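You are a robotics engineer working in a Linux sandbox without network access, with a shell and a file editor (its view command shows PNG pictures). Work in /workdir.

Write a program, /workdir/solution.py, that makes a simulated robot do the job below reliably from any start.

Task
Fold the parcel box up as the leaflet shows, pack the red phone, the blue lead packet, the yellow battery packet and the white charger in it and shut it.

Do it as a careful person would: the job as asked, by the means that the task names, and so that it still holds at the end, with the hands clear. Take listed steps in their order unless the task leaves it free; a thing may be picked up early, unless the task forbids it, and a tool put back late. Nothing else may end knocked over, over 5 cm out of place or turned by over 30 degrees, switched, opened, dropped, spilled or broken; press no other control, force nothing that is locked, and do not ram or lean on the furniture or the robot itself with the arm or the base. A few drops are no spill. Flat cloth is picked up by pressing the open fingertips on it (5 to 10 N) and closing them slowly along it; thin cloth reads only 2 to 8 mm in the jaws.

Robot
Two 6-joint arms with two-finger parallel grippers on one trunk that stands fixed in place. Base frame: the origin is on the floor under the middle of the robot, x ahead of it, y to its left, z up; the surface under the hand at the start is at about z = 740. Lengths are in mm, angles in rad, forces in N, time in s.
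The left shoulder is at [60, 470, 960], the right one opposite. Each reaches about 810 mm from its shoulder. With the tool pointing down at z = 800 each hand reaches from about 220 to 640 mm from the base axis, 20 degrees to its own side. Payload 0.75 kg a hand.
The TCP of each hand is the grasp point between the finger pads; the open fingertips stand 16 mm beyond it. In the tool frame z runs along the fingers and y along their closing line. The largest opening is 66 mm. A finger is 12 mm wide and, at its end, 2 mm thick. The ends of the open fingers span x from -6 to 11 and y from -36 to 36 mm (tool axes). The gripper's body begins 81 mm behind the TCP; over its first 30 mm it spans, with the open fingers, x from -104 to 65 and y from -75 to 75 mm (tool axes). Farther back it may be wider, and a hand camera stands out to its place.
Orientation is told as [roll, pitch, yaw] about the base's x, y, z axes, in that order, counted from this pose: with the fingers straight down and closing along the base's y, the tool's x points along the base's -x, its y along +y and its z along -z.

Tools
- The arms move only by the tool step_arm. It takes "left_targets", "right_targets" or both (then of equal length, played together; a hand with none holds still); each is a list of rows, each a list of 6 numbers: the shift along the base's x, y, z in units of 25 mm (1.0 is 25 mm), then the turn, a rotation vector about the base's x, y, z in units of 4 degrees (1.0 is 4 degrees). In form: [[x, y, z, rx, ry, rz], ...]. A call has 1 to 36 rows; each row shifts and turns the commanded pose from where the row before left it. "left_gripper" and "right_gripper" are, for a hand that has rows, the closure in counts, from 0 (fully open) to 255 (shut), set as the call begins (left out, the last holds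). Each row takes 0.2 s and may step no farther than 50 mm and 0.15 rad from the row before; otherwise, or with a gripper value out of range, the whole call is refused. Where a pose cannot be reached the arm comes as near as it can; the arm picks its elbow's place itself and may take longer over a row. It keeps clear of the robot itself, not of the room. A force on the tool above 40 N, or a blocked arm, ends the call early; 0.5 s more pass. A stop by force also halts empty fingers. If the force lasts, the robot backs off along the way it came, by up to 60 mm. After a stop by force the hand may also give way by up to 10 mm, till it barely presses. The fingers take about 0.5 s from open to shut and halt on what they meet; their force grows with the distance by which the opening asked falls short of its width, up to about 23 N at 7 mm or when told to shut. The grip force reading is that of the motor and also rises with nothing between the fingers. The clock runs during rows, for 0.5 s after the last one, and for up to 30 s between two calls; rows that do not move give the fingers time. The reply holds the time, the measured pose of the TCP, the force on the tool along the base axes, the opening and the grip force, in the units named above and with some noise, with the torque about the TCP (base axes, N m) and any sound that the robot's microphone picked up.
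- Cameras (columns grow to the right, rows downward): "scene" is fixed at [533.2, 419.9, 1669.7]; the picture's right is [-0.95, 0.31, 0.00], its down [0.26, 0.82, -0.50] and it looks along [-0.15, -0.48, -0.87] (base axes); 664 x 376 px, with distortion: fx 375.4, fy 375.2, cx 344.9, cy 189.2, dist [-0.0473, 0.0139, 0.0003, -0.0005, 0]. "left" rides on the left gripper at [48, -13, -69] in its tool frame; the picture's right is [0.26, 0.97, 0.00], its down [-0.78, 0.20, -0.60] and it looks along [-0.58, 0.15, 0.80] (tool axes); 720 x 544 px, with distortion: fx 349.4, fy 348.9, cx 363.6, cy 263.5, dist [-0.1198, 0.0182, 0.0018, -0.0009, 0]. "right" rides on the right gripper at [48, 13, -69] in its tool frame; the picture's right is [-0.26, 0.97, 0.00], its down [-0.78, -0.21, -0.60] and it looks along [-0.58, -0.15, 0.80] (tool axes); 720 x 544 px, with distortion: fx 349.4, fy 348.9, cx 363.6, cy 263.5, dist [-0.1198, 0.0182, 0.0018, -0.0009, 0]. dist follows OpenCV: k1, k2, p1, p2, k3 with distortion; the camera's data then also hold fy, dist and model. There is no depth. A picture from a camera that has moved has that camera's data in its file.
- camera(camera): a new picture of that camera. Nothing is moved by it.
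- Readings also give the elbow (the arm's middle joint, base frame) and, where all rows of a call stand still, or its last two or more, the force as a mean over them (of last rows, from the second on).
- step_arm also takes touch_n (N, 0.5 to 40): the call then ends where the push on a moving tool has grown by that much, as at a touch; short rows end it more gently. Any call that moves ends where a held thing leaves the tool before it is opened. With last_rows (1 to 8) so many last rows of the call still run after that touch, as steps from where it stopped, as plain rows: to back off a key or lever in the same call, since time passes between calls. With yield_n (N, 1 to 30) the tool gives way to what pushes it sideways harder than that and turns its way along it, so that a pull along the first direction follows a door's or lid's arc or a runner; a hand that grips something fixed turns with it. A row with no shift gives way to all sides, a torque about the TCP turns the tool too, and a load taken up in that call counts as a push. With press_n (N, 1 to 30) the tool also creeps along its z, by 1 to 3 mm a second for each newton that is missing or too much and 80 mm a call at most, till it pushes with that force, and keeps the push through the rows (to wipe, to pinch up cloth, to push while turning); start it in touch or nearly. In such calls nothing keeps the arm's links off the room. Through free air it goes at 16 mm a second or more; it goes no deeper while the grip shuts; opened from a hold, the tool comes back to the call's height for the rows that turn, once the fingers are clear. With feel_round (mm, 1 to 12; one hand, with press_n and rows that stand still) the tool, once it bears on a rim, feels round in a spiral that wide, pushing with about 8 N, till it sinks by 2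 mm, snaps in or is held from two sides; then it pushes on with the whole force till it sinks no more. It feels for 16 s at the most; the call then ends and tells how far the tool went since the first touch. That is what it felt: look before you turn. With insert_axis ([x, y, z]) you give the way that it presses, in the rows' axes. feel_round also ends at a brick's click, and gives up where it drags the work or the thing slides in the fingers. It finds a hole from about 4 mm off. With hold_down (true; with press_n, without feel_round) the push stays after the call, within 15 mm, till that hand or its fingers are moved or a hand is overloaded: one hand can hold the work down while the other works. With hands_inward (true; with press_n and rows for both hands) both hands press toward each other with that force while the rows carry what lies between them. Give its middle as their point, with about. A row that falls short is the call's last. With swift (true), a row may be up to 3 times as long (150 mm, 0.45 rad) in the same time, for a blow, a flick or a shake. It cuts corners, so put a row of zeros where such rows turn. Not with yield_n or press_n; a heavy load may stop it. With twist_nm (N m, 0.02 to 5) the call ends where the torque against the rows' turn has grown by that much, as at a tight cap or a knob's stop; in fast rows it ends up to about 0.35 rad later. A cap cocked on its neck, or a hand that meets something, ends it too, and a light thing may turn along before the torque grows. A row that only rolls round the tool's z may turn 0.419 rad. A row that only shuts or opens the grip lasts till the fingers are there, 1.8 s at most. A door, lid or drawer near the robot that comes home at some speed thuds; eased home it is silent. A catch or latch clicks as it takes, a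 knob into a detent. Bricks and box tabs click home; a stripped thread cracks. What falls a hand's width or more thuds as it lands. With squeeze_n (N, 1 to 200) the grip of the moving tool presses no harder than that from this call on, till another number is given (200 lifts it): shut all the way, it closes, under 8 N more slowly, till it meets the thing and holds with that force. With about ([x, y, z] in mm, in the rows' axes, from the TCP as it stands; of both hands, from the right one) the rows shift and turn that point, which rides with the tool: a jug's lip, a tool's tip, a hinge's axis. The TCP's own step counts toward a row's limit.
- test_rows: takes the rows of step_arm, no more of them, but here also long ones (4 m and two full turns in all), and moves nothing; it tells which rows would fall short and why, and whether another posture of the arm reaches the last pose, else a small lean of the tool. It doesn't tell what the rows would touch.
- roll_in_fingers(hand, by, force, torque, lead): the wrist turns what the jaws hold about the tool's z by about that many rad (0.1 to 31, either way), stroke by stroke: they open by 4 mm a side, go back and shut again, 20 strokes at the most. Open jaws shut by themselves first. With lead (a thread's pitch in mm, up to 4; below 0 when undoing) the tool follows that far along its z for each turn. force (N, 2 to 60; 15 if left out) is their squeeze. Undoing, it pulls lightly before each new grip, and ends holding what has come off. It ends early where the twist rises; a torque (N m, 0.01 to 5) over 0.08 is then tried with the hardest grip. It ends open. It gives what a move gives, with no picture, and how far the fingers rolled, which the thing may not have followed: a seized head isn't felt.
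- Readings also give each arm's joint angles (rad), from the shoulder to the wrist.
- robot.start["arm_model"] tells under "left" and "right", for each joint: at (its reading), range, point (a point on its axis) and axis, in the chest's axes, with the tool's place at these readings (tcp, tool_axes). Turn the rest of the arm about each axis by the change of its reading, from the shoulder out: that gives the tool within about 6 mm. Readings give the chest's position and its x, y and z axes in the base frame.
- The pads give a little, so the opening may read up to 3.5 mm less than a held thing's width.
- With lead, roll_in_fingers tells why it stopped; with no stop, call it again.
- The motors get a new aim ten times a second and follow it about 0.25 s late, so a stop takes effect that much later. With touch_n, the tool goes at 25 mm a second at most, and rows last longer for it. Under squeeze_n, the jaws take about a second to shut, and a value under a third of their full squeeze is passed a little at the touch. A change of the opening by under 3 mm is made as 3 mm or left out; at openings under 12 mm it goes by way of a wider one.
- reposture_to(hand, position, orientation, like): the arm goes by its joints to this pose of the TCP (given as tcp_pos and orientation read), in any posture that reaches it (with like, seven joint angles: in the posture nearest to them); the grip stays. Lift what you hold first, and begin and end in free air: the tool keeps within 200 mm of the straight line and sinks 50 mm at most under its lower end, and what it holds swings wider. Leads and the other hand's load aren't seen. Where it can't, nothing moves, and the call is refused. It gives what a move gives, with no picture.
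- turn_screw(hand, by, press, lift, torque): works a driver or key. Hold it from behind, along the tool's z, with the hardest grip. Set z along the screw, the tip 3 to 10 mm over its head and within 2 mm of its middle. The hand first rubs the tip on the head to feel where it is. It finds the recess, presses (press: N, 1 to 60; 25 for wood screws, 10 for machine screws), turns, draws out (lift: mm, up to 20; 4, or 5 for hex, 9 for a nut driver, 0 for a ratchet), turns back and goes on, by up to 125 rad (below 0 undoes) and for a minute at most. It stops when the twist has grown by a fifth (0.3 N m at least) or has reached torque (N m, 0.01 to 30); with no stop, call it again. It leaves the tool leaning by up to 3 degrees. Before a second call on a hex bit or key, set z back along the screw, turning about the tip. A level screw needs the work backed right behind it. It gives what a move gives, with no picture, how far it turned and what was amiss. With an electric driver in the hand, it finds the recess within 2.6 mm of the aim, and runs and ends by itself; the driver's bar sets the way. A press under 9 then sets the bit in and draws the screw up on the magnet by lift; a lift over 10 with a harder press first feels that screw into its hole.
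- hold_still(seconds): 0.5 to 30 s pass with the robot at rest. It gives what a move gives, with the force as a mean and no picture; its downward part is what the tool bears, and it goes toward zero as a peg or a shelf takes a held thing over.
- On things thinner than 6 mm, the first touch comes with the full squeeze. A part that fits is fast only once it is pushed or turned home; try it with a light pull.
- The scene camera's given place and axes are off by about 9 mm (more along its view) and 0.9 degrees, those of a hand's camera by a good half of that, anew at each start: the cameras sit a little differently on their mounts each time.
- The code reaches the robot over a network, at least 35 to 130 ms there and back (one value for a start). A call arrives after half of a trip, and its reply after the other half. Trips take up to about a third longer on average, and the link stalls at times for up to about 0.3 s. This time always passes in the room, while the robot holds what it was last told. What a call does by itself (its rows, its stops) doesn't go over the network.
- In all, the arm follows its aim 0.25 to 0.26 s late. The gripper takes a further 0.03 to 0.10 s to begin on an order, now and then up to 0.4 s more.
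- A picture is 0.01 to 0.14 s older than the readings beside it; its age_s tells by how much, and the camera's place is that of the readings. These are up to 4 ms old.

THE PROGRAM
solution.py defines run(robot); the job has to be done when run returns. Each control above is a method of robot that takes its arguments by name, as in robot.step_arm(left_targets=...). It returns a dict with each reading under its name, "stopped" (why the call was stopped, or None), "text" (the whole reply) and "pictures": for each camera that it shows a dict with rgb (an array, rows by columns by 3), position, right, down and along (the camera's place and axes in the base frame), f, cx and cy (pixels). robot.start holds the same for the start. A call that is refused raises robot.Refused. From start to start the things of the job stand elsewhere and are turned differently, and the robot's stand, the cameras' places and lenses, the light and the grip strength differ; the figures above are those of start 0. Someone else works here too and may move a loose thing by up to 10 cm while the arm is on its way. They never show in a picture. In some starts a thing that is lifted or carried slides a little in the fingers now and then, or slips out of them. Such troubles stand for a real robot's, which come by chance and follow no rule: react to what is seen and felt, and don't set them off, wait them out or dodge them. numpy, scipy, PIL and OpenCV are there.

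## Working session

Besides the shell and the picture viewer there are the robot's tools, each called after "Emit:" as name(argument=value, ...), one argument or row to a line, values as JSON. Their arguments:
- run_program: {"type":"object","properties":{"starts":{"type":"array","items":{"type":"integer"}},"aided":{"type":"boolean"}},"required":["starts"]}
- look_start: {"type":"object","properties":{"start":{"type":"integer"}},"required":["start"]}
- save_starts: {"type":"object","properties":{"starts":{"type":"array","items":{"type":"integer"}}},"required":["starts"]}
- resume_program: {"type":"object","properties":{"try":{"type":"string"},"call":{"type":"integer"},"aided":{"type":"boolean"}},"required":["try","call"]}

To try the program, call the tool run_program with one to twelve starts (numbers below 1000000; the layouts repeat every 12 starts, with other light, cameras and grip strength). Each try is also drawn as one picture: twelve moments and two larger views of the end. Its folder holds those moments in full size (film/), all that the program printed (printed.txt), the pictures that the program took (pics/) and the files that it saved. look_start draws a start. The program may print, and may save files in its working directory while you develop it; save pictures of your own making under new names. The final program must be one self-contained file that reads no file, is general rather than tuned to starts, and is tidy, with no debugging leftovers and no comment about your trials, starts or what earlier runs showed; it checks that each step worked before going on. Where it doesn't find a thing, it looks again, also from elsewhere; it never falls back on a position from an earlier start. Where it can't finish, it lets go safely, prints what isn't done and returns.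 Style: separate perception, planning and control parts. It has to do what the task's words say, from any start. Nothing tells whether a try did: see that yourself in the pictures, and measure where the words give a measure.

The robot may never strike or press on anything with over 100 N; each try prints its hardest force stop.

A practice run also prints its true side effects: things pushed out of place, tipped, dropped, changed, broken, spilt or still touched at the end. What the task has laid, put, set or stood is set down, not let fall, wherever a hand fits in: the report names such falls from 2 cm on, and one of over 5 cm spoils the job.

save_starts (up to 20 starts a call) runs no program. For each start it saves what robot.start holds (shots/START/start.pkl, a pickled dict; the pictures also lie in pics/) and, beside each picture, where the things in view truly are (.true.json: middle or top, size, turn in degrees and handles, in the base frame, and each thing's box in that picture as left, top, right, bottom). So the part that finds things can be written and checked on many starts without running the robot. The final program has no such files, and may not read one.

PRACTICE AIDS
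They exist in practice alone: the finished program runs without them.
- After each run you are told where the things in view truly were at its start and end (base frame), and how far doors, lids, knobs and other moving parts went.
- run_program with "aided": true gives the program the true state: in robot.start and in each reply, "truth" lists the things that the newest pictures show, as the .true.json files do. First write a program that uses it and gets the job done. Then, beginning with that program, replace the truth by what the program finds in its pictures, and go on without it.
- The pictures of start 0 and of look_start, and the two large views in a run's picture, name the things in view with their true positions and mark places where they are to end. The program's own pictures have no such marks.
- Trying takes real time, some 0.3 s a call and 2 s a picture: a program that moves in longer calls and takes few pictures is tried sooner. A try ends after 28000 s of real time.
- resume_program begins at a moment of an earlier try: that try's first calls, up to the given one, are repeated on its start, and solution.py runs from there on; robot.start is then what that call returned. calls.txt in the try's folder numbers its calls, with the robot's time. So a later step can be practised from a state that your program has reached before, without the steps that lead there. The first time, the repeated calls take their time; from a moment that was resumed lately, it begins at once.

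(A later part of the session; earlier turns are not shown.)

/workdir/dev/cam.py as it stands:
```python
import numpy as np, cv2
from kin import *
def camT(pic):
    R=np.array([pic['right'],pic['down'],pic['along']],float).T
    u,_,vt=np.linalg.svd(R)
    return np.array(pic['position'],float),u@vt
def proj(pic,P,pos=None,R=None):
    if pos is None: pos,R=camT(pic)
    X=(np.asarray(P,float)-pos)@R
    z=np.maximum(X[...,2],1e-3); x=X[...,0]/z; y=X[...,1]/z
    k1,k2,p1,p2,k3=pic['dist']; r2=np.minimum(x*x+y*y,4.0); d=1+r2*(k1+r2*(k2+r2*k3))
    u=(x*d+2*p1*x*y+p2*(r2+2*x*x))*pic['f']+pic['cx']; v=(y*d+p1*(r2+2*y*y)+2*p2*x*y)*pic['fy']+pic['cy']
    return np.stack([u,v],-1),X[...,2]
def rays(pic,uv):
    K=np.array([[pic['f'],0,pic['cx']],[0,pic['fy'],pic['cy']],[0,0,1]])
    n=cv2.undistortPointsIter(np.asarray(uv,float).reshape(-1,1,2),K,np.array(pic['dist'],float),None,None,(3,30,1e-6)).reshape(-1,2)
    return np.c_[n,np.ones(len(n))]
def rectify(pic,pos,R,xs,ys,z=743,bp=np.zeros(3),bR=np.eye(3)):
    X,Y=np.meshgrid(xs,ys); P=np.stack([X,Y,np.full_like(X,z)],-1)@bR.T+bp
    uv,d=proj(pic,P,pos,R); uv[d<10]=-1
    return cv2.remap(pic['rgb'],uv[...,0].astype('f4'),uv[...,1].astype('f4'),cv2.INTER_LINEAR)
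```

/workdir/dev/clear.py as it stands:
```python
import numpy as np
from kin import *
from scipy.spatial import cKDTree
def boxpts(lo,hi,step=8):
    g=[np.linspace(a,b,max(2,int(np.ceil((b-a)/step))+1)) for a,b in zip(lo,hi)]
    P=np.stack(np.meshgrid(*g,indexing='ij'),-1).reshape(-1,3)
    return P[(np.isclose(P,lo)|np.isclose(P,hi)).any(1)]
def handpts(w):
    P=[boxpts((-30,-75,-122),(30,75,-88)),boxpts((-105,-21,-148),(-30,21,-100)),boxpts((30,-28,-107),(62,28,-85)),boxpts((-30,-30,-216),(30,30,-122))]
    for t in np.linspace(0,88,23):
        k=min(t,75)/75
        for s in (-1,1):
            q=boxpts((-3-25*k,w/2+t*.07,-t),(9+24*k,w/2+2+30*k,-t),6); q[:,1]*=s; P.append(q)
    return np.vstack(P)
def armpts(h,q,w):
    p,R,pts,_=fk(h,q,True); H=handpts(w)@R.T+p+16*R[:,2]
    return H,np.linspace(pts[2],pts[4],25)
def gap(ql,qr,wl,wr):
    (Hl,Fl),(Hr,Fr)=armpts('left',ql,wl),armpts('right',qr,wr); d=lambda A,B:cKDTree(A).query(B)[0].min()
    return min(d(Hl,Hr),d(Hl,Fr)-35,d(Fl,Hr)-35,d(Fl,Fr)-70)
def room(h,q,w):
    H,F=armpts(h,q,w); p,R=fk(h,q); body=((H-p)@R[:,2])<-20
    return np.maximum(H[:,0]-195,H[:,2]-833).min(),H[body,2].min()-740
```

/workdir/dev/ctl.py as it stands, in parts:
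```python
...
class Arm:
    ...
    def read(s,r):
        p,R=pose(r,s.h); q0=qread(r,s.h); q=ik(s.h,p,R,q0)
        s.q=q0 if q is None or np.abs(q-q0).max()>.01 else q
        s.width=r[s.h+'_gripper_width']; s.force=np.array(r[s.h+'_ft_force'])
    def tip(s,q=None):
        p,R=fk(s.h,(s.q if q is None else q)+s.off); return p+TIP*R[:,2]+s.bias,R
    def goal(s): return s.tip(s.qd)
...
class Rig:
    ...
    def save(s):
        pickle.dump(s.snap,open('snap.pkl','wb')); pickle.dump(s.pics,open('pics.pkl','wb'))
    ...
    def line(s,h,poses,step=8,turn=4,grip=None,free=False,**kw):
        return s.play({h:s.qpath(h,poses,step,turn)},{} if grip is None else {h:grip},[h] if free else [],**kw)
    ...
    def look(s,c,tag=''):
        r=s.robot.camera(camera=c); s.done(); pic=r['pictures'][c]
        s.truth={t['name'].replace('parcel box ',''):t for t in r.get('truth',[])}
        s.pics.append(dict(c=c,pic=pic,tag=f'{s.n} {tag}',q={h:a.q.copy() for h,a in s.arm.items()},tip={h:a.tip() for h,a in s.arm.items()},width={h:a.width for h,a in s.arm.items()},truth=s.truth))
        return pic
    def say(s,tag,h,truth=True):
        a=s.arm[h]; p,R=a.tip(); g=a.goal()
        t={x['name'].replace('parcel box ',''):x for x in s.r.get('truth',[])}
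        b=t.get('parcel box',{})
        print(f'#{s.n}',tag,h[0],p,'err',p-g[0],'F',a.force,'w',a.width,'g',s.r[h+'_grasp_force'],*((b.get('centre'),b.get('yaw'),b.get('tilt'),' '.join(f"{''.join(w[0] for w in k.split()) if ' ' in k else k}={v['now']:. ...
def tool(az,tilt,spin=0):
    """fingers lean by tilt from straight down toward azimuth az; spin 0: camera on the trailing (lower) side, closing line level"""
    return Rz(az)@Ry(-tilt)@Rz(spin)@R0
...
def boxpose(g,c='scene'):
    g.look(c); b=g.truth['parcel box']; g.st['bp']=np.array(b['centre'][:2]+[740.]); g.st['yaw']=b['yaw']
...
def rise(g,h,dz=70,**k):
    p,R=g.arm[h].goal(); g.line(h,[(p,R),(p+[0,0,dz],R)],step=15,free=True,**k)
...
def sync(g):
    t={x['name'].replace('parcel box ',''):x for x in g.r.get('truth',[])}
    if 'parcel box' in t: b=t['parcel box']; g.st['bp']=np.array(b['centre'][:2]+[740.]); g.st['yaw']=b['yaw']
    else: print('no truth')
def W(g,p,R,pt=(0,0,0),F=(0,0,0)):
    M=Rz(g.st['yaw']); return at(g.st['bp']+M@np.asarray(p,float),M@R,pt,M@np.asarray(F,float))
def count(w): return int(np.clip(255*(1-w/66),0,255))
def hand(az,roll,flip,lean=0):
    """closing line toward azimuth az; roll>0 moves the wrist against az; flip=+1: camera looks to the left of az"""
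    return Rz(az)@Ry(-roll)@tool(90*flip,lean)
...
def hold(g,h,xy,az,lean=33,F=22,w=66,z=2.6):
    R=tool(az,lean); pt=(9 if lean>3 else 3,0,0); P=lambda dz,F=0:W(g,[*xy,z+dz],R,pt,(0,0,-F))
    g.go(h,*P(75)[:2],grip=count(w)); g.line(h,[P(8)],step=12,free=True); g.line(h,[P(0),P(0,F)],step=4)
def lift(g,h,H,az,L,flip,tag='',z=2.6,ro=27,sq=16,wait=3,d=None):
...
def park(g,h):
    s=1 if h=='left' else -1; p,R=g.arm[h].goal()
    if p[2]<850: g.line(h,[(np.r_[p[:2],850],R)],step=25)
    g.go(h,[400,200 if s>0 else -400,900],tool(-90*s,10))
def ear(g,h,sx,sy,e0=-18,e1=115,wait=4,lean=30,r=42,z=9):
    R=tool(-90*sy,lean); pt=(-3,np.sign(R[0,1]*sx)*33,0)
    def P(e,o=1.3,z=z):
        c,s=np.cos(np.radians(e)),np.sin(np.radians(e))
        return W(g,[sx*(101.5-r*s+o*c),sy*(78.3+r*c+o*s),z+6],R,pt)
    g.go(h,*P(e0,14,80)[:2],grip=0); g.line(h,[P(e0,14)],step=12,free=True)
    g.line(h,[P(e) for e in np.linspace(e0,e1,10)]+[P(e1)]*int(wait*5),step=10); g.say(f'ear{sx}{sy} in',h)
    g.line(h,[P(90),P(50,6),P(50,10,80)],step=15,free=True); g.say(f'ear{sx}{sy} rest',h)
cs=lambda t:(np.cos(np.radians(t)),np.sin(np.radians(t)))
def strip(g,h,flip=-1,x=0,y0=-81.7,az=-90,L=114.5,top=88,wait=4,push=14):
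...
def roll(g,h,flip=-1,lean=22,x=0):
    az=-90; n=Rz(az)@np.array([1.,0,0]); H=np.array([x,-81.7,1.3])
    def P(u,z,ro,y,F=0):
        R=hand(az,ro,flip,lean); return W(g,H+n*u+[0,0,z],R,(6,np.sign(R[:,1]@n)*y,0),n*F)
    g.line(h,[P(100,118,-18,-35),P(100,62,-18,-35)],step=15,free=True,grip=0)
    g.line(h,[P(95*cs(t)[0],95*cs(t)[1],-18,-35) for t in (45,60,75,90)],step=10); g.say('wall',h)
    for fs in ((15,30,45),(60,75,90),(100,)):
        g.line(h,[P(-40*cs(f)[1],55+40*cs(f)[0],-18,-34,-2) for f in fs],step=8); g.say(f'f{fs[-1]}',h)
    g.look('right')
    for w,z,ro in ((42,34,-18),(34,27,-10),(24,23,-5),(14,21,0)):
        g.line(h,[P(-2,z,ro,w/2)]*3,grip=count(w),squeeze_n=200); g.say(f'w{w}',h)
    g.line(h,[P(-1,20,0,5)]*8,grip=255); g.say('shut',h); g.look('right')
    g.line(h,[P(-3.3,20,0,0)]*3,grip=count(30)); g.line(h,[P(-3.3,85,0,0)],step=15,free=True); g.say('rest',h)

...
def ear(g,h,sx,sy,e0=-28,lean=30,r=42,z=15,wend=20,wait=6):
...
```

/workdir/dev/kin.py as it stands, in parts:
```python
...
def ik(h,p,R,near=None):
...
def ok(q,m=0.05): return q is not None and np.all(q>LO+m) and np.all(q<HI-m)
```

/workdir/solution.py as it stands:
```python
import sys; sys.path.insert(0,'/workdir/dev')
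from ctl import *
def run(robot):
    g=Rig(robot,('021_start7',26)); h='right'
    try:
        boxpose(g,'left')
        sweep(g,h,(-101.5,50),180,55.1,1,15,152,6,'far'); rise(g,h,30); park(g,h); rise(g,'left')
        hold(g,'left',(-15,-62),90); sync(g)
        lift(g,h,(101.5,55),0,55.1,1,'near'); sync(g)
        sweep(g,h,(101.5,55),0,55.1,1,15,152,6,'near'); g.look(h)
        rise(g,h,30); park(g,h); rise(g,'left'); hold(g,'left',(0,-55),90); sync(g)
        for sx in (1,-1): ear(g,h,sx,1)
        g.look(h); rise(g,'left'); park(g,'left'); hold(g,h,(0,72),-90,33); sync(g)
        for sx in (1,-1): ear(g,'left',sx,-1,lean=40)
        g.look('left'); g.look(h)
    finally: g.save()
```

```bash
cd /workdir/dev; python3 -c "
from ctl import *
for z in (742,755,800,850):
  o=[]
  for lean in (-20,-10,0,10,20,30,40,50,60):
    R=tool(0,lean); ds=[d for d in range(100,900,2) if ok(ik('left',np.array([60+d,470,z])-16*R[:,2],R),.02)]
    o.append((lean,ds[0],ds[-1]) if ds else None)
  print(z,o)
"
```

```text
742 [(-20, 100, 518), (-10, 100, 558), (0, 100, 596), (10, 188, 632), (20, 328, 666), (30, 462, 696), (40, 582, 720), (50, 680, 734), None]
755 [(-20, 100, 522), (-10, 100, 560), (0, 100, 598), (10, 132, 634), (20, 302, 668), (30, 446, 700), (40, 572, 724), (50, 674, 740), (60, 748, 748)]
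800 [(-20, 100, 526), (-10, 100, 562), (0, 100, 600), (10, 100, 638), (20, 138, 674), (30, 366, 708), (40, 528, 736), (50, 650, 756), (60, 738, 768)]
850 [(-20, 100, 524), (-10, 100, 558), (0, 100, 596), (10, 100, 634), (20, 100, 672), (30, 108, 708), (40, 192, 738), (50, 606, 764), (60, 716, 782)]
```

```bash
cd /workdir
sed -i "s/hold(g,'left',(0,-55),90); sync(g)/hold(g,'left',(0,-55),90); sync(g); drag(g,'left',(418,-90),-180,22); sync(g)/; s/lean=40/lean=35/" solution.py; python3 dev/dry.py 419 -124 -179 2>&1 | tail -14 | cut -c1-200
```

```text
    ~~~~~~~~~~~~~~~~~~~~~~~~~~~~~~~~~~~~~~~~~~~~~^^^
  File "/workdir/solution.py", line 14, in run
    for sx in (1,-1): ear(g,'left',sx,-1,lean=35)
                      ~~~^^^^^^^^^^^^^^^^^^^^^^^^
  File "/workdir/dev/ctl.py", line 281, in ear
    g.line(h,[Q(40,-66,33),Q(30,-66,-33),Q(30,0,-33),Q(30,30,-33)],step=12); g.say('pass2',h)
    ~~~~~~^^^^^^^^^^^^^^^^^^^^^^^^^^^^^^^^^^^^^^^^^^^^^^^^^^^^^^^^^^^^^^^^^
  File "/workdir/dev/ctl.py", line 99, in line
    return s.play({h:s.qpath(h,poses,step,turn)},{} if grip is None else {h:grip},[h] if free else [],**kw)
                     ~~~~~~~^^^^^^^^^^^^^^^^^^^
  File "/workdir/dev/ctl.py", line 94, in qpath
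    if not ok(q,.02): raise RuntimeError(f'unreachable {h} {p} {q}')
                      ^^^^^^^^^^^^^^^^^^^^^^^^^^^^^^^^^^^^^^^^^^^^^^
RuntimeError: unreachable left [522.5 -29.2 753.3] [ 0.7  1.2  0.5  0.6  1.  -1.1]
```

```bash
cd /workdir; sed -i "s/(418,-90),-180,22/(390,-95),-180,22/; s/lean=35/lean=33/" solution.py; python3 dev/dry.py 419 -124 -179 2>&1 | tail -14 | cut -c1-200
```

```text
d -3.7
dry ok
```

Emit:
resume_program(
  try="021_start7",
  call=26,
  aided=true,
)

```text
start 7: the program ran to its end; ended at 284 s after 79 calls; force stops 0; side effects: px box is still touched; px box back is still touched; px box right back ear is still touched; picture: runs/025_start7/film.png
truly, at the start (base frame, mm): parcel box middle [374.0, -13.0, 741.0], turned -173.0 degrees; red phone middle [289.0, 369.0, 748.0], turned -99.0 degrees; parcel box inside top [375.0, -14.0, 743.0], turned -173.0 degrees; blue lead packet middle [414.0, 263.0, 750.0], turned 144.0 degrees; yellow battery packet middle [570.0, 366.0, 748.0], turned 21.0 degrees; white charger middle [302.0, 276.0, 752.0], turned 53.0 degrees; parcel box right side middle [246.0, -28.0, 741.0], turned to 0.0 degrees (shut 90.0, open 0.0); parcel box right front ear middle [233.0, 79.0, 741.0], turned to -0.0 degrees (shut 90.0, open 0.0); parcel box front wall middle [361.0, 96.0, 741.0], turned to -0.0 degrees (shut 90.0, open 0.0); parcel box wall top middle [358.0, 127.0, 741.0], turned to -0.0 degrees (shut 90.0, open 0.0); parcel box right back ear middle [259.0, -135.0, 741.0], turned to 0.0 degrees (shut 90.0, open 0.0); parcel box inner wall middle [354.0, 157.0, 741.0], turned to -0.0 degrees (shut 90.0, open 0.0); parcel box back wall middle [387.0, -121.0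, 741.0], turned to -0.0 degrees (shut 90.0, open 0.0); parcel box left side middle [503.0, 3.0, 741.0], turned to 0.0 degrees (shut 90.0, open 0.0); parcel box left front ear middle [490.0, 110.0, 741.0], turned to -0.0 degrees (shut 90.0, open 0.0); parcel box right lid wing middle [283.0, -242.0, 741.0], turned to 0.0 degrees (shut 90.0, open 0.0)
truly, at the end (base frame, mm): parcel box middle [387.0, -97.0, 741.0], turned -179.0 degrees; red phone middle [289.0, 369.0, 748.0], turned -99.0 degrees; parcel box inside top [387.0, -98.0, 743.0], turned -179.0 degrees; blue lead packet middle [414.0, 263.0, 750.0], turned 144.0 degrees; yellow battery packet middle [570.0, 366.0, 748.0], turned 21.0 degrees; white charger middle [302.0, 276.0, 752.0], turned 53.0 degrees; parcel box back wall middle [389.0, -206.0, 742.0], turned to 0.3 degrees (shut 90.0, open 0.0); parcel box left front ear middle [456.0, -19.0, 767.0], turned to 94.0 degrees (shut 90.0, open 0.0); parcel box right back ear middle [316.0, -177.0, 769.0], turned to 89.1 degrees (shut 90.0, open 0.0); parcel box left side middle [487.0, -95.0, 769.0], turned to 94.1 degrees (shut 90.0, open 0.0); parcel box left back ear middle [496.0, -201.0, 769.0], turned to -13.3 degrees (shut 90.0, open 0.0); parcel box lid middle [391.0, -310.0, 742.0], turned to -0.3 degrees (shut 90.0, open 0.0); parcel box right side middle [285.0, -99.0, 769.0], turned to 88.9 degrees (shut 90.0, open 0.0); parcel box front wall middle [385.0, 13.0, 742.0], turned to -0.0 degrees (shut 90.0, open 0.0); parcel box wall top middle [385.0, 43.0, 742.0], turned to 0.0 degrees (shut 90.0, open 0.0); parcel box right front ear middle [313.0, -21.0, 770.0], turned to 91.2 degrees (shut 90.0, open 0.0)
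truly, parts that move: parcel box right side turns from 90 (shut) to 0 (open) degrees: 0 at the start, 0 to 148.9 on the way, 88.9 at the end; parcel box right front ear turns from 90 (shut) to 0 (open) degrees: -0 at the start, -36.5 to 157.7 on the way, 91.2 at the end; parcel box front wall turns from 90 (shut) to 0 (open) degrees: -0 at the start, -0.1 to 0.2 on the way, -0 at the end; parcel box wall top turns from 90 (shut) to 0 (open) degrees: -0 at the start, -0 to -0 on the way, 0 at the end; parcel box right back ear turns from 90 (shut) to 0 (open) degrees: 0 at the start, -36.5 to 153.7 on the way, 89.1 at the end; parcel box inner wall turns from 90 (shut) to 0 (open) degrees: -0 at the start, -0 to -0 on the way, -0 at the end; parcel box back wall turns from 90 (shut) to 0 (open) degrees: -0 at the start, -0 to 0.4 on the way, 0.3 at the end; parcel box left side turns from 90 (shut) to 0 (open) degrees: 0 at the start, 0 to 156.3 on the way, 94.1 at the end
-178.0 0 lfe=-32 ls=90 rbe=-18 rfe=-18 rs=88
#75 ear11 in r [ 367.6 -168.4  752. ] err [ 1.4 -0.3 -1.5] F [-5.8 -5.3  2.9] w 66.0 g 0.1 [393.0, -99.0, 741.0] -178.0 0 lbe=-31 ls=89 rbe=99 rfe=-18 rs=87
#76 pass2 r [ 290.1 -153.1  751.5] err [ 0.8 -0.6 -2. ] F [-3.8 -5.4  3.8] w 66.0 g 0.0 [393.0, -99.0, 741.0] -178.0 0 lbe=-31 ls=89 rbe=129 rfe=-18 rs=87
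#77 pinch r [ 301.3 -142.4  752.6] err [ 0.6  1.7 -0.9] F [-3.5 -3.6  3.1] w 19.6 g 1.2 [393.0, -99.0, 741.0] -178.0 0 lbe=-31 ls=89 rbe=154 rfe=-18 rs=91
#78 rest r [ 321.1 -135.8  824. ] err [0.3 0.6 0.5] F [-1.2 -1.9 -5.2] w 66.0 g 0.0 [393.0, -99.0, 741.0] -178.0 0 lbe=-31 ls=89 rbe=89 rfe=-18 rs=89
#81 ear-11 in r [ 423.3 -166.2  751.7] err [ 0.8 -0.1 -1.8] F [-6.2 -2.5  2.2] w 66.0 g 0.0 [394.0, -98.0, 741.0] -178.0 0 lbe=-13 ls=81 rbe=89 rfe=-18 rs=89
#82 pass2 r [ 498.7 -144.7  752.4] err [ 0.5  0.5 -1.1] F [-8.2 -4.4  3.2] w 66.0 g 0.1 [394.0, -98.0, 741.0] -178.0 0 lbe=-13 ls=81 rbe=89 rfe=-18 rs=89
#83 pinch r [ 487.  -136.6  753.9] err [0.7 1.  0.4] F [ 4.6  2.  -3.8] w 20.3 g 0.8 [394.0, -98.0, 741.0] -178.0 0 lbe=-13 ls=91 rbe=89 rfe=-18 rs=89
#84 rest r [ 466.2 -130.5  823. ] err [ 0.5  0.9 -0.5] F [-2.8 -0.5 -5.1] w 66.0 g 0.0 [394.0, -98.0, 741.0] -178.0 0 lbe=-13 ls=90 rbe=89 rfe=-18 rs=89
#94 ear1-1 in l [358.3 -27.  751.5] err [ 0.6  1.4 -1.9] F [-4.   6.8  3.4] w 66.0 g 0.0 [387.0, -97.0, 741.0] -179.0 0 lbe=-13 ls=89 rbe=89 rfe=112 rs=89
#95 pass2 l [281.5 -46.2 751.4] err [-0.2  1.8 -2. ] F [-3.2  7.2  2.3] w 66.0 g 0.1 [387.0, -97.0, 741.0] -179.0 0 lbe=-13 ls=89 rbe=89 rfe=137 rs=89
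#96 pinch l [291.9 -55.3 750.8] err [-1.6  0.5 -2.5] F [-5.3  5.7  2.3] w 20.4 g 0.5 [387.0, -97.0, 741.0] -179.0 0 lbe=-13 ls=89 rbe=89 rfe=158 rs=86
#97 rest l [314.2 -62.4 824.2] err [0.3 0.1 0.9] F [ 1.4 -1.5 -3.8] w 66.0 g 0.0 [387.0, -97.0, 741.0] -179.0 0 lbe=-13 ls=89 rbe=89 rfe=91 rs=89
#100 ear-1-1 in l [413.5 -26.2 752.3] err [-0.5  1.3 -1. ] F [-6.2  7.6  3.1] w 66.0 g 0.1 [387.0, -97.0, 741.0] -179.0 0 lbe=-13 lfe=113 ls=86 rbe=89 rfe=91
#101 pass2 l [490.3 -43.  752.5] err [-0.3  1.4 -0.9] F [-12.1  10.    3. ] w 66.0 g 0.1 [387.0, -97.0, 741.0] -179.0 0 lbe=-13 lfe=140 ls=86 rbe=89 rs=89
#102 pinch l [479.2 -51.5 754.1] err [0.1 1.1 0.7] F [ 0.8 -0.3 -4. ] w 20.3 g 0.9 [387.0, -97.0, 742.0] -179.0 0 lbe=-13 lfe=158 ls=88 rbe=89 rs=89
#103 rest l [458.5 -60.4 823.1] err [-0.4 -0.5 -0.3] F [-0.3 -1.1 -3.8] w 65.3 g 0.1 [387.0, -97.0, 741.0] -179.0 0 lbe=-13 lfe=94 ls=94 rbe=89 rfe=91 rs=89
```

```bash
cd /workdir
tail -1 runs/025_start7/calls.txt; python3 - <<'E'
s=open('dev/ctl.py').read()
s=s.replace("""    g.look('right')
    for w,z,ro in ((42,34,-18),(34,27,-10),(24,23,-5),(14,21,0)):
        g.line(h,[P(-2,z,ro,w/2)]*3,grip=count(w),squeeze_n=200); g.say(f'w{w}',h)
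""","""    g.look('right')
    for w,z,ro in ((42,34,-18),(34,27,-10),(24,23,-5),(14,21,0)):
        g.line(h,[P(0,z,ro,w/2)]*3,grip=count(w),squeeze_n=200); g.say(f'w{w}',h)
        if w==42: rise(g,'right',70); g.line('right',[W(g,[0,110,90],tool(-90,25))],step=20)
""").replace("P(-40*cs(f)[1],55+40*cs(f)[0],-18,-34,-2)","P(-40*cs(f)[1],55+40*cs(f)[0],-18,-34,0)")
open('dev/ctl.py','w').write(s)
E
cat > solution.py <<'E'
import sys; sys.path.insert(0,'/workdir/dev')
from ctl import *
def run(robot):
    g=Rig(robot,('025_start7',105)); h='right'
    try:
        boxpose(g,'left'); rise(g,h,80); park(g,h); hold(g,'left',(0,-108),90,25); sync(g)
        ear(g,h,-1,1); rise(g,'left'); park(g,'left'); hold(g,h,(0,40),-90,33,w=6); sync(g)
        h='left'; strip(g,h); g.look('right'); sync(g); roll(g,h,lean=0); g.look(h)
    finally: g.save()
E
python3 dev/dry.py 387 -97 -179 2>&1 | tail -14 | cut -c1-200
```

```text
105 284.4 s camera
dry ok
```

Emit:
resume_program(
  try="025_start7",
  call=105,
  aided=true,
)

```text
start 7: the program ran to its end; ended at 385 s after 43 calls; force stops 0; side effects: none; picture: runs/026_start7/film.png
truly, at the start (base frame, mm): parcel box middle [374.0, -13.0, 741.0], turned -173.0 degrees; red phone middle [289.0, 369.0, 748.0], turned -99.0 degrees; parcel box inside top [375.0, -14.0, 743.0], turned -173.0 degrees; blue lead packet middle [414.0, 263.0, 750.0], turned 144.0 degrees; yellow battery packet middle [570.0, 366.0, 748.0], turned 21.0 degrees; white charger middle [302.0, 276.0, 752.0], turned 53.0 degrees; parcel box right side middle [246.0, -28.0, 741.0], turned to 0.0 degrees (shut 90.0, open 0.0); parcel box right front ear middle [233.0, 79.0, 741.0], turned to -0.0 degrees (shut 90.0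, open 0.0); parcel box front wall middle [361.0, 96.0, 741.0], turned to -0.0 degrees (shut 90.0, open 0.0); parcel box wall top middle [358.0, 127.0, 741.0], turned to -0.0 degrees (shut 90.0, open 0.0); parcel box right back ear middle [259.0, -135.0, 741.0], turned to 0.0 degrees (shut 90.0, open 0.0); parcel box inner wall middle [354.0, 157.0, 741.0], turned to -0.0 degrees (shut 90.0, open 0.0); parcel box back wall middle [387.0, -121.0, 741.0], turned to -0.0 degrees (shut 90.0, open 0.0); parcel box left side middle [503.0, 3.0, 741.0], turned to 0.0 degrees (shut 90.0, open 0.0); parcel box left front ear middle [490.0, 110.0, 741.0], turned to -0.0 degrees (shut 90.0, open 0.0); parcel box right lid wing middle [283.0, -242.0, 741.0], turned to 0.0 degrees (shut 90.0, open 0.0)
truly, at the end (base frame, mm): parcel box middle [389.0, -97.0, 741.0], turned -179.0 degrees; red phone middle [289.0, 369.0, 748.0], turned -99.0 degrees; parcel box inside top [389.0, -98.0, 743.0], turned -179.0 degrees; blue lead packet middle [414.0, 263.0, 750.0], turned 144.0 degrees; yellow battery packet middle [570.0, 366.0, 748.0], turned 21.0 degrees; white charger middle [302.0, 276.0, 752.0], turned 53.0 degrees; parcel box left front ear middle [460.0, -18.0, 769.0], turned to 92.0 degrees (shut 90.0, open 0.0); parcel box back wall middle [391.0, -206.0, 742.0], turned to 0.1 degrees (shut 90.0, open 0.0); parcel box front wall middle [388.0, 13.0, 742.0], turned to 0.6 degrees (shut 90.0, open 0.0); parcel box right front ear middle [315.0, -20.0, 770.0], turned to 91.1 degrees (shut 90.0, open 0.0); parcel box right back ear middle [317.0, -176.0, 770.0], turned to 88.8 degrees (shut 90.0, open 0.0); parcel box left back ear middle [462.0, -175.0, 769.0], turned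 to 87.9 degrees (shut 90.0, open 0.0); parcel box wall top middle [387.0, 44.0, 742.0], turned to 3.0 degrees (shut 90.0, open 0.0); parcel box lid middle [392.0, -310.0, 742.0], turned to -0.2 degrees (shut 90.0, open 0.0); parcel box inner wall middle [387.0, 74.0, 743.0], turned to -1.5 degrees (shut 90.0, open 0.0); parcel box left side middle [490.0, -95.0, 769.0], turned to 90.4 degrees (shut 90.0, open 0.0)
truly, parts that move: parcel box right side turns from 90 (shut) to 0 (open) degrees: 0 at the start, 0 to 148.9 on the way, 88.7 at the end; parcel box right front ear turns from 90 (shut) to 0 (open) degrees: -0 at the start, -36.5 to 157.7 on the way, 91.1 at the end; parcel box front wall turns from 90 (shut) to 0 (open) degrees: -0 at the start, -0.1 to 8.6 on the way, 0.6 at the end; parcel box wall top turns from 90 (shut) to 0 (open) degrees: -0 at the start, -0 to 12 on the way, 3 at the end; parcel box right back ear turns from 90 (shut) to 0 (open) degrees: 0 at the start, -36.5 to 153.7 on the way, 88.8 at the end; parcel box inner wall turns from 90 (shut) to 0 (open) degrees: -0 at the start, -1.6 to 11.2 on the way, -1.5 at the end; parcel box back wall turns from 90 (shut) to 0 (open) degrees: -0 at the start, -1.5 to 0.4 on the way, 0.1 at the end; parcel box left side turns from 90 (shut) to 0 (open) degrees: 0 at the start, 0 to 156.3 on the way, 90.4 at the end
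3.9 -4.9] w 19.2 g 0.8 [388.0, -97.0, 742.0] -179.0 0 lbe=152 lfe=92 ls=87 rbe=89 rfe=91 rs=89
#118 rest r [ 462.3 -131.   823. ] err [ 1.2  0.6 -0.5] F [-1.3  0.1 -5. ] w 66.0 g 0.1 [388.0, -97.0, 742.0] -179.0 0 lbe=88 lfe=92 ls=90 rbe=89 rfe=91 rs=89
#127 push l [388.4  70.7 745.2] err [-0.7  3.  -0.5] F [-12.1  32.5  17.6] w 66.0 g 2.2 [389.0, -96.0, 741.0] -179.0 0 lbe=88 lfe=92 ls=90 rbe=89 rfe=91 rs=89
#128 20 l [388.9  62.4 784.2] err [-0.4  1.5 -0.7] F [-1.4  9.5 -3.1] w 66.0 g 2.5 [389.0, -97.0, 741.0] -179.0 0 fw=9 iw=11 lbe=88 lfe=92 ls=90 rbe=89 rfe=91 rs=89 wt=12
#129 top l [390.7 -40.5 849.1] err [-0.3  0.3 -1. ] F [-5.1  6.7 -0.2] w 65.3 g 0.0 [389.0, -97.0, 741.0] -179.0 0 iw=-2 lbe=88 lfe=92 ls=90 rbe=89 rfe=91 rs=89 wt=3
#130 rest l [390.4  51.6 866.5] err [ 0.9  1.1 -0. ] F [ 0.3 -0.5 -4.5] w 65.3 g 0.1 [389.0, -97.0, 741.0] -179.0 0 lbe=88 lfe=92 ls=90 rbe=89 rfe=91 rs=89 wt=3
#133 wall l [392.7  19.8 823.6] err [-0.3  1.7 -1.9] F [-6.4  7.7 -0.5] w 65.3 g 0.2 [389.0, -97.0, 741.0] -179.0 0 lbe=88 lfe=92 ls=90 rbe=89 rfe=91 rs=89 wt=3
#134 f45 l [393.5  -9.8 813.2] err [ 0.   1.4 -0.9] F [-6.9  8.2  1.5] w 65.3 g 0.0 [389.0, -97.0, 741.0] -179.0 0 lbe=88 lfe=92 ls=90 rbe=89 rfe=91 rs=89 wt=3
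#135 f90 l [394.7 -21.7 786.1] err [1.  1.2 0.3] F [-5.8  7.8  2.4] w 65.3 g 0.0 [389.0, -97.0, 741.0] -179.0 0 lbe=88 lfe=92 ls=90 rbe=89 rfe=91 rs=89 wt=3
#136 f100 l [394.6 -21.9 779.8] err [0.9 0.4 0.9] F [ 2.4 -1.5  2.5] w 65.3 g 0.0 [389.0, -97.0, 741.0] -179.0 0 lbe=88 lfe=92 ls=90 rbe=89 rfe=91 rs=89 wt=3
#138 w42 l [394.8 -34.  782.2] err [0.9 1.1 0.4] F [-7.5  8.6  1.1] w 42.2 g 0.1 [389.0, -97.0, 741.0] -179.0 0 lbe=88 lfe=92 ls=90 rbe=89 rfe=91 rs=89 wt=3
#141 w34 l [394.7 -31.2 771.8] err [0.9 0.7 0.5] F [-8.6 11.5  0.9] w 34.3 g 0.0 [389.0, -97.0, 741.0] -179.0 0 lbe=88 lfe=92 ls=90 rbe=89 rfe=91 rs=89 wt=3
#142 w24 l [394.4 -25.2 765.7] err [0.6 2.  0.3] F [-8.3 11.8  0.8] w 24.3 g 0.0 [389.0, -97.0, 741.0] -179.0 0 lbe=88 lfe=92 ls=90 rbe=89 rfe=91 rs=89 wt=3
#143 w14 l [393.7 -21.1 762.4] err [0.1 1.1 0.1] F [-9.6 14.7  1.9] w 14.3 g 0.1 [389.0, -97.0, 741.0] -179.0 0 lbe=88 lfe=92 ls=90 rbe=89 rfe=91 rs=89 wt=3
#144 shut l [393.  -19.6 759.4] err [-0.7  1.6 -1.9] F [ 10.5 -15.3  -3.2] w 0.0 g 21.0 [389.0, -97.0, 741.0] -179.0 0 lbe=88 lfe=92 ls=90 rbe=89 rfe=91 rs=89 wt=3
#147 rest l [393.5 -16.5 825.8] err [-0.1  2.  -0.5] F [ 0.8 -2.  -4.5] w 30.0 g 0.1 [389.0, -97.0, 741.0] -179.0 0 lbe=88 lfe=92 ls=90 rbe=89 rfe=91 rs=89 wt=3
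```

```bash
cd /workdir
sed -n 116,126p runs/026_start7/calls.txt | tr '\n' ';'; cat >> dev/ctl.py <<'E'

def front(g,h,flip=-1,x=0):
    az=-90; n=Rz(az)@np.array([1.,0,0]); H=np.array([x,-81.7,1.3])
    lift(g,h,(x,-136.7),az,59.5,flip,'inner',d=1,ro=25); sync(g)
    def P(u,z,ro,y,F=(0,0)):
        R=hand(az,ro,flip); return W(g,H+n*u+[0,0,z],R,(3,np.sign(R[:,1]@n)*y,0),n*F[0]+[0,0,F[1]])
    L=56; r=38; k=L-7
    g.line(h,[P(58+L+8,9,-2,33),P(58+L+8,1,-2,33)],grip=0)
    g.line(h,[P(58+k*cs(t)[0],max(k*cs(t)[1]-(k-r)*1.5,1),-2,33) for t in range(15,95,15)],step=10); g.say('sweep',h)
    g.line(h,[P(58,33,0,0)]*7,grip=255,squeeze_n=200); g.say('pinch',h)
    def C(fw,ps,F=0): return P(57*cs(fw)[0]+33*cs(ps)[0],57*cs(fw)[1]+33*cs(ps)[1],ps-90,0,(-F*cs(fw)[1],F*cs(fw)[0]))
    g.line(h,[C(5,90,4),C(15,90,6),C(30,90,4)],step=5); g.say('30',h)
    g.line(h,[C(45,90,3),C(60,90,2),C(75,86,2)]+[C(90,84,2)]*20,step=8); g.say('up',h)
    g.line(h,[C(70,90),P(30,80,0,0)],step=10); g.line(h,[P(30,80,0,0),P(30,80,0,0),P(30,120,-5,0)],grip=0,step=15,free=True); g.say('let go',h)
def roll(g,h,flip=-1,lean=0,x=0):
    az=-90; n=Rz(az)@np.array([1.,0,0]); H=np.array([x,-81.7,1.3])
    def P(u,z,ro,y,F=0):
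        R=hand(az,ro,flip,lean); return W(g,H+n*u+[0,0,z],R,(6,np.sign(R[:,1]@n)*y,0),n*F)
    C=lambda fw,ps,r=40:P(56*cs(fw)[0]+r*cs(ps)[0],56*cs(fw)[1]+r*cs(ps)[1],-18,-35)
    g.line(h,[P(65,135,-18,-35),P(65,82,-18,-35)],step=15,free=True,grip=0)
    for cfg in (((52,90),(70,110)),((85,140),(88,165)),((88,190),)):
        g.line(h,[C(*c) for c in cfg],step=8); g.say(f'{cfg[-1]}',h)
    g.look('right')
    for w,z,ro in ((42,34,-18),(34,27,-10),(24,23,-5),(14,21,0)):
        g.line(h,[P(0,z,ro,w/2)]*3,grip=count(w),squeeze_n=200); g.say(f'w{w}',h)
        if w==42: p,R=g.arm['right'].goal(); g.line('right',[(p,R),W(g,[0,30,20],tool(-90,33)),W(g,[0,110,90],tool(-90,25))],step=20)
    g.line(h,[P(-1,20,0,5)]*8,grip=255); g.say('shut',h); g.look('right')
    g.line(h,[P(-3.3,20,0,0)]*3,grip=count(30)); g.line(h,[P(-3.3,85,0,0)],step=15,free=True); g.say('rest',h)
E
cat > solution.py <<'E'
import sys; sys.path.insert(0,'/workdir/dev')
from ctl import *
def run(robot):
    g=Rig(robot,('026_start7',121)); h='right'
    try:
        boxpose(g,'left'); hold(g,h,(0,20),-90,33,w=6,F=25); sync(g)
        h='left'; front(g,h); g.look('right'); sync(g); roll(g,h); g.look(h)
    finally: g.save()
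E
python3 -c "
import sys,pickle; sys.path.insert(0,'dev')
from ctl import *
S=pickle.load(open('runs/026_start7/snap.pkl','rb'))
for k in range(118,125): a,_=pickle.loads(S[k]); print(k,a['left'].tip()[0],a['right'].tip()[0])"
python3 dev/dry.py 389 -97 -179 2>&1 | tail -14 | cut -c1-200
```

```text
116 312.9 s step_arm;117 320.4 s step_arm;118 323.3 s step_arm;119 326.1 s step_arm;120 327.3 s step_arm;121 329.7 s step_arm;122 331.2 s step_arm;123 333.1 s step_arm;124 335.3 s step_arm;125 340.0 s step_arm;126 341.9 s step_arm;118 [382.8   4.4 746.1] [ 462.3 -131.   823. ]
119 [383.8   2.3 816.3] [ 463.2 -130.9  824.9]
120 [384.    2.  850.4] [ 463.5 -130.7  825.7]
121 [398.9 199.5 901.2] [ 464.  -130.7  826.5]
122 [398.2 200.7 901.1] [ 390.7 -128.9  822.1]
123 [397.9 201.  901.3] [ 386.  -131.5  750.6]
124 [397.9 201.2 901.1] [ 388.7 -128.9  747. ]
              ~~~~~^^^^^
  File "/workdir/dev/ctl.py", line 288, in front
    lift(g,h,(x,-136.7),az,59.5,flip,'inner',d=1,ro=25); sync(g)
    ~~~~^^^^^^^^^^^^^^^^^^^^^^^^^^^^^^^^^^^^^^^^^^^^^^^
  File "/workdir/dev/ctl.py", line 199, in lift
    w=a.width+1; g.line(h,[PB(ro,w,22)]*int(1+wait*5),turn=4); g.say(tag+' top',h)
                 ~~~~~~^^^^^^^^^^^^^^^^^^^^^^^^^^^^^^^^^^^^^^
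  File "/workdir/dev/ctl.py", line 99, in line
    return s.play({h:s.qpath(h,poses,step,turn)},{} if grip is None else {h:grip},[h] if free else [],**kw)
                     ~~~~~~~^^^^^^^^^^^^^^^^^^^
  File "/workdir/dev/ctl.py", line 94, in qpath
    if not ok(q,.02): raise RuntimeError(f'unreachable {h} {p} {q}')
                      ^^^^^^^^^^^^^^^^^^^^^^^^^^^^^^^^^^^^^^^^^^^^^^
RuntimeError: unreachable left [389.2  61.6 753.7] [ 1.   1.2  0.5 -0.2  1.8  1. ]
```

```bash
cd /workdir; sed -i "s/boxpose(g,'left'); hold/boxpose(g,'left'); hold(g,h,(0,20),-90,33,w=12); sync(g); drag(g,h,(378,-82),-180,20); rise(g,h,20); sync(g); hold/" solution.py; python3 dev/dry.py 389 -97 -179 2>&1 | tail -14 | cut -c1-200
```

```text
d -8.1
  !148 after (88, 190) gap 3 deck 127 table 60
  !149 after w42 gap 3 deck 112 table 27
dry ok
```

```bash
cd /workdir; python3 - <<'E'
s=open('dev/ctl.py').read()
a="        if w==42: p,R=g.arm['right'].goal(); g.line('right',[(p,R),W(g,[0,30,20],tool(-90,33)),W(g,[0,110,90],tool(-90,25))],step=20)\n"
s=s.replace("    g.look('right')\n    for w,z,ro in ((42,34,-18),(34,27,-10),(24,23,-5),(14,21,0)):\n        g.line(h,[P(0,z,ro,w/2)]*3,grip=count(w),squeeze_n=200); g.say(f'w{w}',h)\n"+a,"    g.look('right'); p,R=g.arm['right'].goal(); g.line('right',[(p,R),W(g,[0,30,20],tool(-90,33)),W(g,[0,110,90],tool(-90,25))],step=20,grip=0); g.say('alone',h)\n    for w,z,ro in ((42,34,-18),(34,27,-10),(24,23,-5),(14,21,0)):\n        g.line(h,[P(0,z,ro,w/2)]*3,grip=count(w),squeeze_n=200); g.say(f'w{w}',h)\n").replace("step=20,grip=0); g.say('alone'","step=20); g.say('alone'")
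open('dev/ctl.py','w').write(s)
E
python3 dev/dry.py 389 -97 -179 2>&1 | tail -14 | cut -c1-200
```

```text
d -8.1
dry ok
```

Emit:
resume_program(
  try="026_start7",
  call=121,
  aided=true,
)

```text
start 7: the program ran to its end; ended at 408 s after 39 calls; force stops 1, the hardest at 40 N; side effects: none; picture: runs/027_start7/film.png
truly, at the start (base frame, mm): parcel box middle [374.0, -13.0, 741.0], turned -173.0 degrees; red phone middle [289.0, 369.0, 748.0], turned -99.0 degrees; parcel box inside top [375.0, -14.0, 743.0], turned -173.0 degrees; blue lead packet middle [414.0, 263.0, 750.0], turned 144.0 degrees; yellow battery packet middle [570.0, 366.0, 748.0], turned 21.0 degrees; white charger middle [302.0, 276.0, 752.0], turned 53.0 degrees; parcel box right side middle [246.0, -28.0, 741.0], turned to 0.0 degrees (shut 90.0, open 0.0); parcel box right front ear middle [233.0, 79.0, 741.0], turned to -0.0 degrees (shut 90.0, open 0.0); parcel box front wall middle [361.0, 96.0, 741.0], turned to -0.0 degrees (shut 90.0, open 0.0); parcel box wall top middle [358.0, 127.0, 741.0], turned to -0.0 degrees (shut 90.0, open 0.0); parcel box right back ear middle [259.0, -135.0, 741.0], turned to 0.0 degrees (shut 90.0, open 0.0); parcel box inner wall middle [354.0, 157.0, 741.0], turned to -0.0 degrees (shut 90.0, open 0.0); parcel box back wall middle [387.0, -121.0, 741.0], turned to -0.0 degrees (shut 90.0, open 0.0); parcel box left side middle [503.0, 3.0, 741.0], turned to 0.0 degrees (shut 90.0, open 0.0); parcel box left front ear middle [490.0, 110.0, 741.0], turned to -0.0 degrees (shut 90.0, open 0.0); parcel box right lid wing middle [283.0, -242.0, 741.0], turned to 0.0 degrees (shut 90.0, open 0.0)
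truly, at the end (base frame, mm): parcel box middle [384.0, -157.0, 742.0], turned -177.0 degrees; red phone middle [289.0, 369.0, 748.0], turned -99.0 degrees; parcel box inside top [384.0, -159.0, 743.0], turned -177.0 degrees; blue lead packet middle [414.0, 263.0, 750.0], turned 144.0 degrees; yellow battery packet middle [570.0, 366.0, 748.0], turned 21.0 degrees; white charger middle [302.0, 276.0, 752.0], turned 53.0 degrees; parcel box inner wall middle [378.0, -21.0, 809.0], turned to 27.2 degrees (shut 90.0, open 0.0); parcel box wall top middle [379.0, -33.0, 781.0], turned to 0.5 degrees (shut 90.0, open 0.0); parcel box front wall middle [380.0, -56.0, 760.0], turned to 42.5 degrees (shut 90.0, open 0.0); parcel box left front ear middle [453.0, -77.0, 769.0], turned to 91.0 degrees (shut 90.0, open 0.0); parcel box left back ear middle [460.0, -234.0, 769.0], turned to 87.0 degrees (shut 90.0, open 0.0); parcel box right front ear middle [308.0, -83.0, 770.0], turned to 90.2 degrees (shut 90.0, open 0.0); parcel box right back ear middle [315.0, -240.0, 770.0], turned to 88.0 degrees (shut 90.0, open 0.0); parcel box left side middle [486.0, -153.0, 769.0], turned to 89.9 degrees (shut 90.0, open 0.0); parcel box back wall middle [389.0, -267.0, 742.0], turned to -0.0 degrees (shut 90.0, open 0.0); parcel box right side middle [282.0, -162.0, 769.0], turned to 88.5 degrees (shut 90.0, open 0.0)
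truly, parts that move: parcel box right side turns from 90 (shut) to 0 (open) degrees: 0 at the start, 0 to 88.9 on the way, 88.5 at the end; parcel box right front ear turns from 90 (shut) to 0 (open) degrees: -0 at the start, -0 to 91.2 on the way, 90.2 at the end; parcel box front wall turns from 90 (shut) to 0 (open) degrees: -0 at the start, -0.2 to 80.3 on the way, 42.5 at the end; parcel box wall top turns from 90 (shut) to 0 (open) degrees: -0 at the start, -3.3 to 11.8 on the way, 0.5 at the end; parcel box right back ear turns from 90 (shut) to 0 (open) degrees: 0 at the start, 0 to 89.1 on the way, 88 at the end; parcel box inner wall turns from 90 (shut) to 0 (open) degrees: -0 at the start, -0.1 to 68.1 on the way, 27.2 at the end; parcel box back wall turns from 90 (shut) to 0 (open) degrees: -0 at the start, -1.5 to 1.9 on the way, -0 at the end; parcel box left side turns from 90 (shut) to 0 (open) degrees: 0 at the start, 0 to 94.1 on the way, 89.9 at the end
140 pinch l [381.6  57.2 787.1] err [ 6.1 -1.6 12.8] F [ 6.8 -5.7 -3.3] w 2.0 g 28.6 [382.0, -90.0, 741.0] -178.0 0 fw=9 iw=68 lbe=87 lfe=91 ls=90 rbe=88 rfe=91 rs=89 wt=12
#141 30 l [379.9  44.3 816.1] err [ 4.2 -5.8 13.3] F [ 1.8  0.9 -7.8] w 2.0 g 28.5 [381.0, -90.0, 742.0] -178.0 1 fw=38 iw=45 lbe=87 lfe=91 ls=90 rbe=88 rfe=91 rs=89 wt=6
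#142 up l [381.9   1.4 841.8] err [ 5.4 -2.8 10.7] F [-5.2 11.7  0.2] w 2.0 g 29.1 [382.0, -96.0, 744.0] -178.0 2 bw=2 fw=80 iw=7 lbe=87 lfe=91 ls=90 rbe=88 rfe=90 rs=88 wt=-3
#144 let go l [379.6  24.6 874.8] err [ 3.6 -6.1 13.5] F [  7.7 -10.6  -2.1] w 65.9 g 0.0 [381.0, -96.0, 742.0] -177.0 0 fw=42 iw=27 lbe=87 lfe=91 ls=90 rbe=88 rfe=90 rs=88
#147 (70, 110) l [384.7  21.1 831.7] err [ 4.  -3.6 11. ] F [-6.   7.3  0.7] w 65.9 g 0.1 [381.0, -96.0, 742.0] -177.0 0 fw=42 iw=27 lbe=87 lfe=91 ls=90 rbe=88 rfe=90 rs=88
  !148 gap 3 deck 121 table 77
#148 (88, 165) l [387.3 -22.3 808.5] err [ 4.4 -4.9 11.7] F [-7.   8.   1.6] w 66.0 g 0.2 [382.0, -128.0, 741.0] -178.0 0 fw=44 iw=27 lbe=87 lfe=91 ls=90 rbe=88 rfe=90 rs=88
  !149 gap 3 deck 123 table 58
#149 (88, 190) l [388.1 -24.8 793. ] err [ 5.2 -6.5 13.5] F [ 1.7 -1.6  2.9] w 65.9 g 0.0 [383.0, -129.0, 741.0] -178.0 0 fw=42 iw=27 lbe=87 lfe=91 ls=90 rbe=88 rfe=90 rs=88
  !151 gap 3 deck 110 table 27
#151 alone l [386.9 -24.1 791.3] err [ 4.  -5.9 11.8] F [ 0.8 -0.7  2.9] w 65.9 g 0.1 [383.0, -129.0, 741.0] -178.0 0 fw=42 iw=27 lbe=87 lfe=91 ls=90 rbe=88 rfe=90 rs=88
#152 w42 l [387.5 -38.4 793.5] err [ 3.8 -4.4 11.7] F [-4.3  6.1  2.1] w 42.0 g 0.2 [384.0, -152.0, 742.0] -178.0 0 fw=43 iw=27 lbe=87 lfe=91 ls=90 rbe=88 rfe=90 rs=88
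#153 w34 l [388.1 -35.4 783.9] err [ 4.5 -4.5 12.7] F [-7.6 11.3  2. ] w 34.1 g 0.1 [384.0, -156.0, 741.0] -178.0 0 fw=42 iw=27 lbe=87 lfe=91 ls=90 rbe=88 rfe=90 rs=88
#154 w24 l [387.1 -30.6 777. ] err [ 3.8 -4.5 11.7] F [-8.  12.3  0.3] w 24.1 g 0.0 [384.0, -157.0, 741.0] -178.0 0 fw=42 iw=27 lbe=87 lfe=91 ls=90 rbe=88 rfe=90 rs=88
#155 w14 l [387.2 -27.2 776.8] err [ 4.1 -6.1 14.5] F [-8.7 12.5  1.4] w 14.4 g 1.2 [384.0, -157.0, 742.0] -178.0 0 fw=42 iw=32 lbe=87 lfe=91 ls=90 rbe=88 rfe=90 rs=88 wt=3
#156 shut l [386.9 -26.3 774.3] err [ 3.8 -6.2 13. ] F [  7.9 -11.8  -1.2] w 8.2 g 9.8 [384.0, -157.0, 742.0] -177.0 0 fw=38 iw=36 lbe=87 lfe=91 ls=90 rbe=88 rfe=90 rs=88 wt=11
#159 rest l [386.2 -22.2 837.9] err [ 3.3 -4.8 11.6] F [ 0.7 -1.6 -4.1] w 30.2 g 0.1 [384.0, -157.0, 742.0] -177.0 0 fw=42 iw=27 lbe=87 lfe=91 ls=90 rbe=88 rfe=90 rs=88
```

```bash
cd /workdir; head -9 runs/027_start7/printed.txt | cut -c1-230; sed -n 128,141p runs/027_start7/calls.txt | tr '\n' ';'
```

```text
#133 inner land l [373.7  89.7 741.5] err [-1.3  2.   0.1] F [-1.6  2.7 20.3] w 65.8 g 1.0 [375.0, -81.0, 741.0] -179.0 0 lbe=88 lfe=92 ls=90 rbe=89 rfe=91 rs=89
#134 inner shut l [373.4  88.2 741.5] err [-1.8  3.2 -0. ] F [-3.8  6.3 26.3] w 61.9 g 14.0 [375.0, -81.0, 741.0] -179.0 0 lbe=88 lfe=92 ls=90 rbe=89 rfe=91 rs=89
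d 4.1
#135 inner top l [374.2  86.9 754.6] err [-0.9  3.8 -1.7] F [-6.3 10.8 23.9] w 55.4 g 15.9 [375.0, -81.0, 741.0] -179.0 0 iw=20 lbe=88 lfe=92 ls=90 rbe=89 rfe=91 rs=89 wt=10
#137 inner rel l [374.6  87.2 751. ] err [-0.4 -0.5  0.4] F [ 7.1 -8.6 -3.5] w 66.0 g 0.0 [375.0, -81.0, 741.0] -179.0 0 iw=7 lbe=88 lfe=92 ls=90 rbe=89 rfe=91 rs=89
  #139 stopped in row 10 (left hand): the force on the tool passed its limit at 40 N (the readings are from after the stop); the commanded pose is now the measured one []
#139 sweep l [384.9  71.8 765.3] err [0. 0. 0.] F [ 5.2 -3.6 -1.8] w 66.0 g 0.2 [379.0, -84.0, 741.0] 179.0 0 fw=6 iw=27 lbe=88 lfe=92 ls=90 rbe=89 rfe=91 rs=89 wt=6
#140 pinch l [381.6  57.2 787.1] err [ 6.1 -1.6 12.8] F [ 6.8 -5.7 -3.3] w 2.0 g 28.6 [382.0, -90.0, 741.0] -178.0 0 fw=9 iw=68 lbe=87 lfe=91 ls=90 rbe=88 rfe=91 rs=89 wt=12
#141 30 l [379.9  44.3 816.1] err [ 4.2 -5.8 13.3] F [ 1.8  0.9 -7.8] w 2.0 g 28.5 [381.0, -90.0, 742.0] -178.0 1 fw=38 iw=45 lbe=87 lfe=91 ls=90 rbe=88 rfe=91 rs=89 wt=6
128 342.7 s step_arm;129 344.6 s step_arm;130 347.1 s step_arm;131 352.2 s step_arm;132 354.1 s step_arm;133 356.4 s step_arm;134 357.8 s step_arm;135 363.2 s step_arm;136 364.9 s step_arm;137 366.2 s step_arm;138 367.3 s step_arm;139 370.0 s step_arm;140 372.7 s step_arm;141 374.8 s step_arm;
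```

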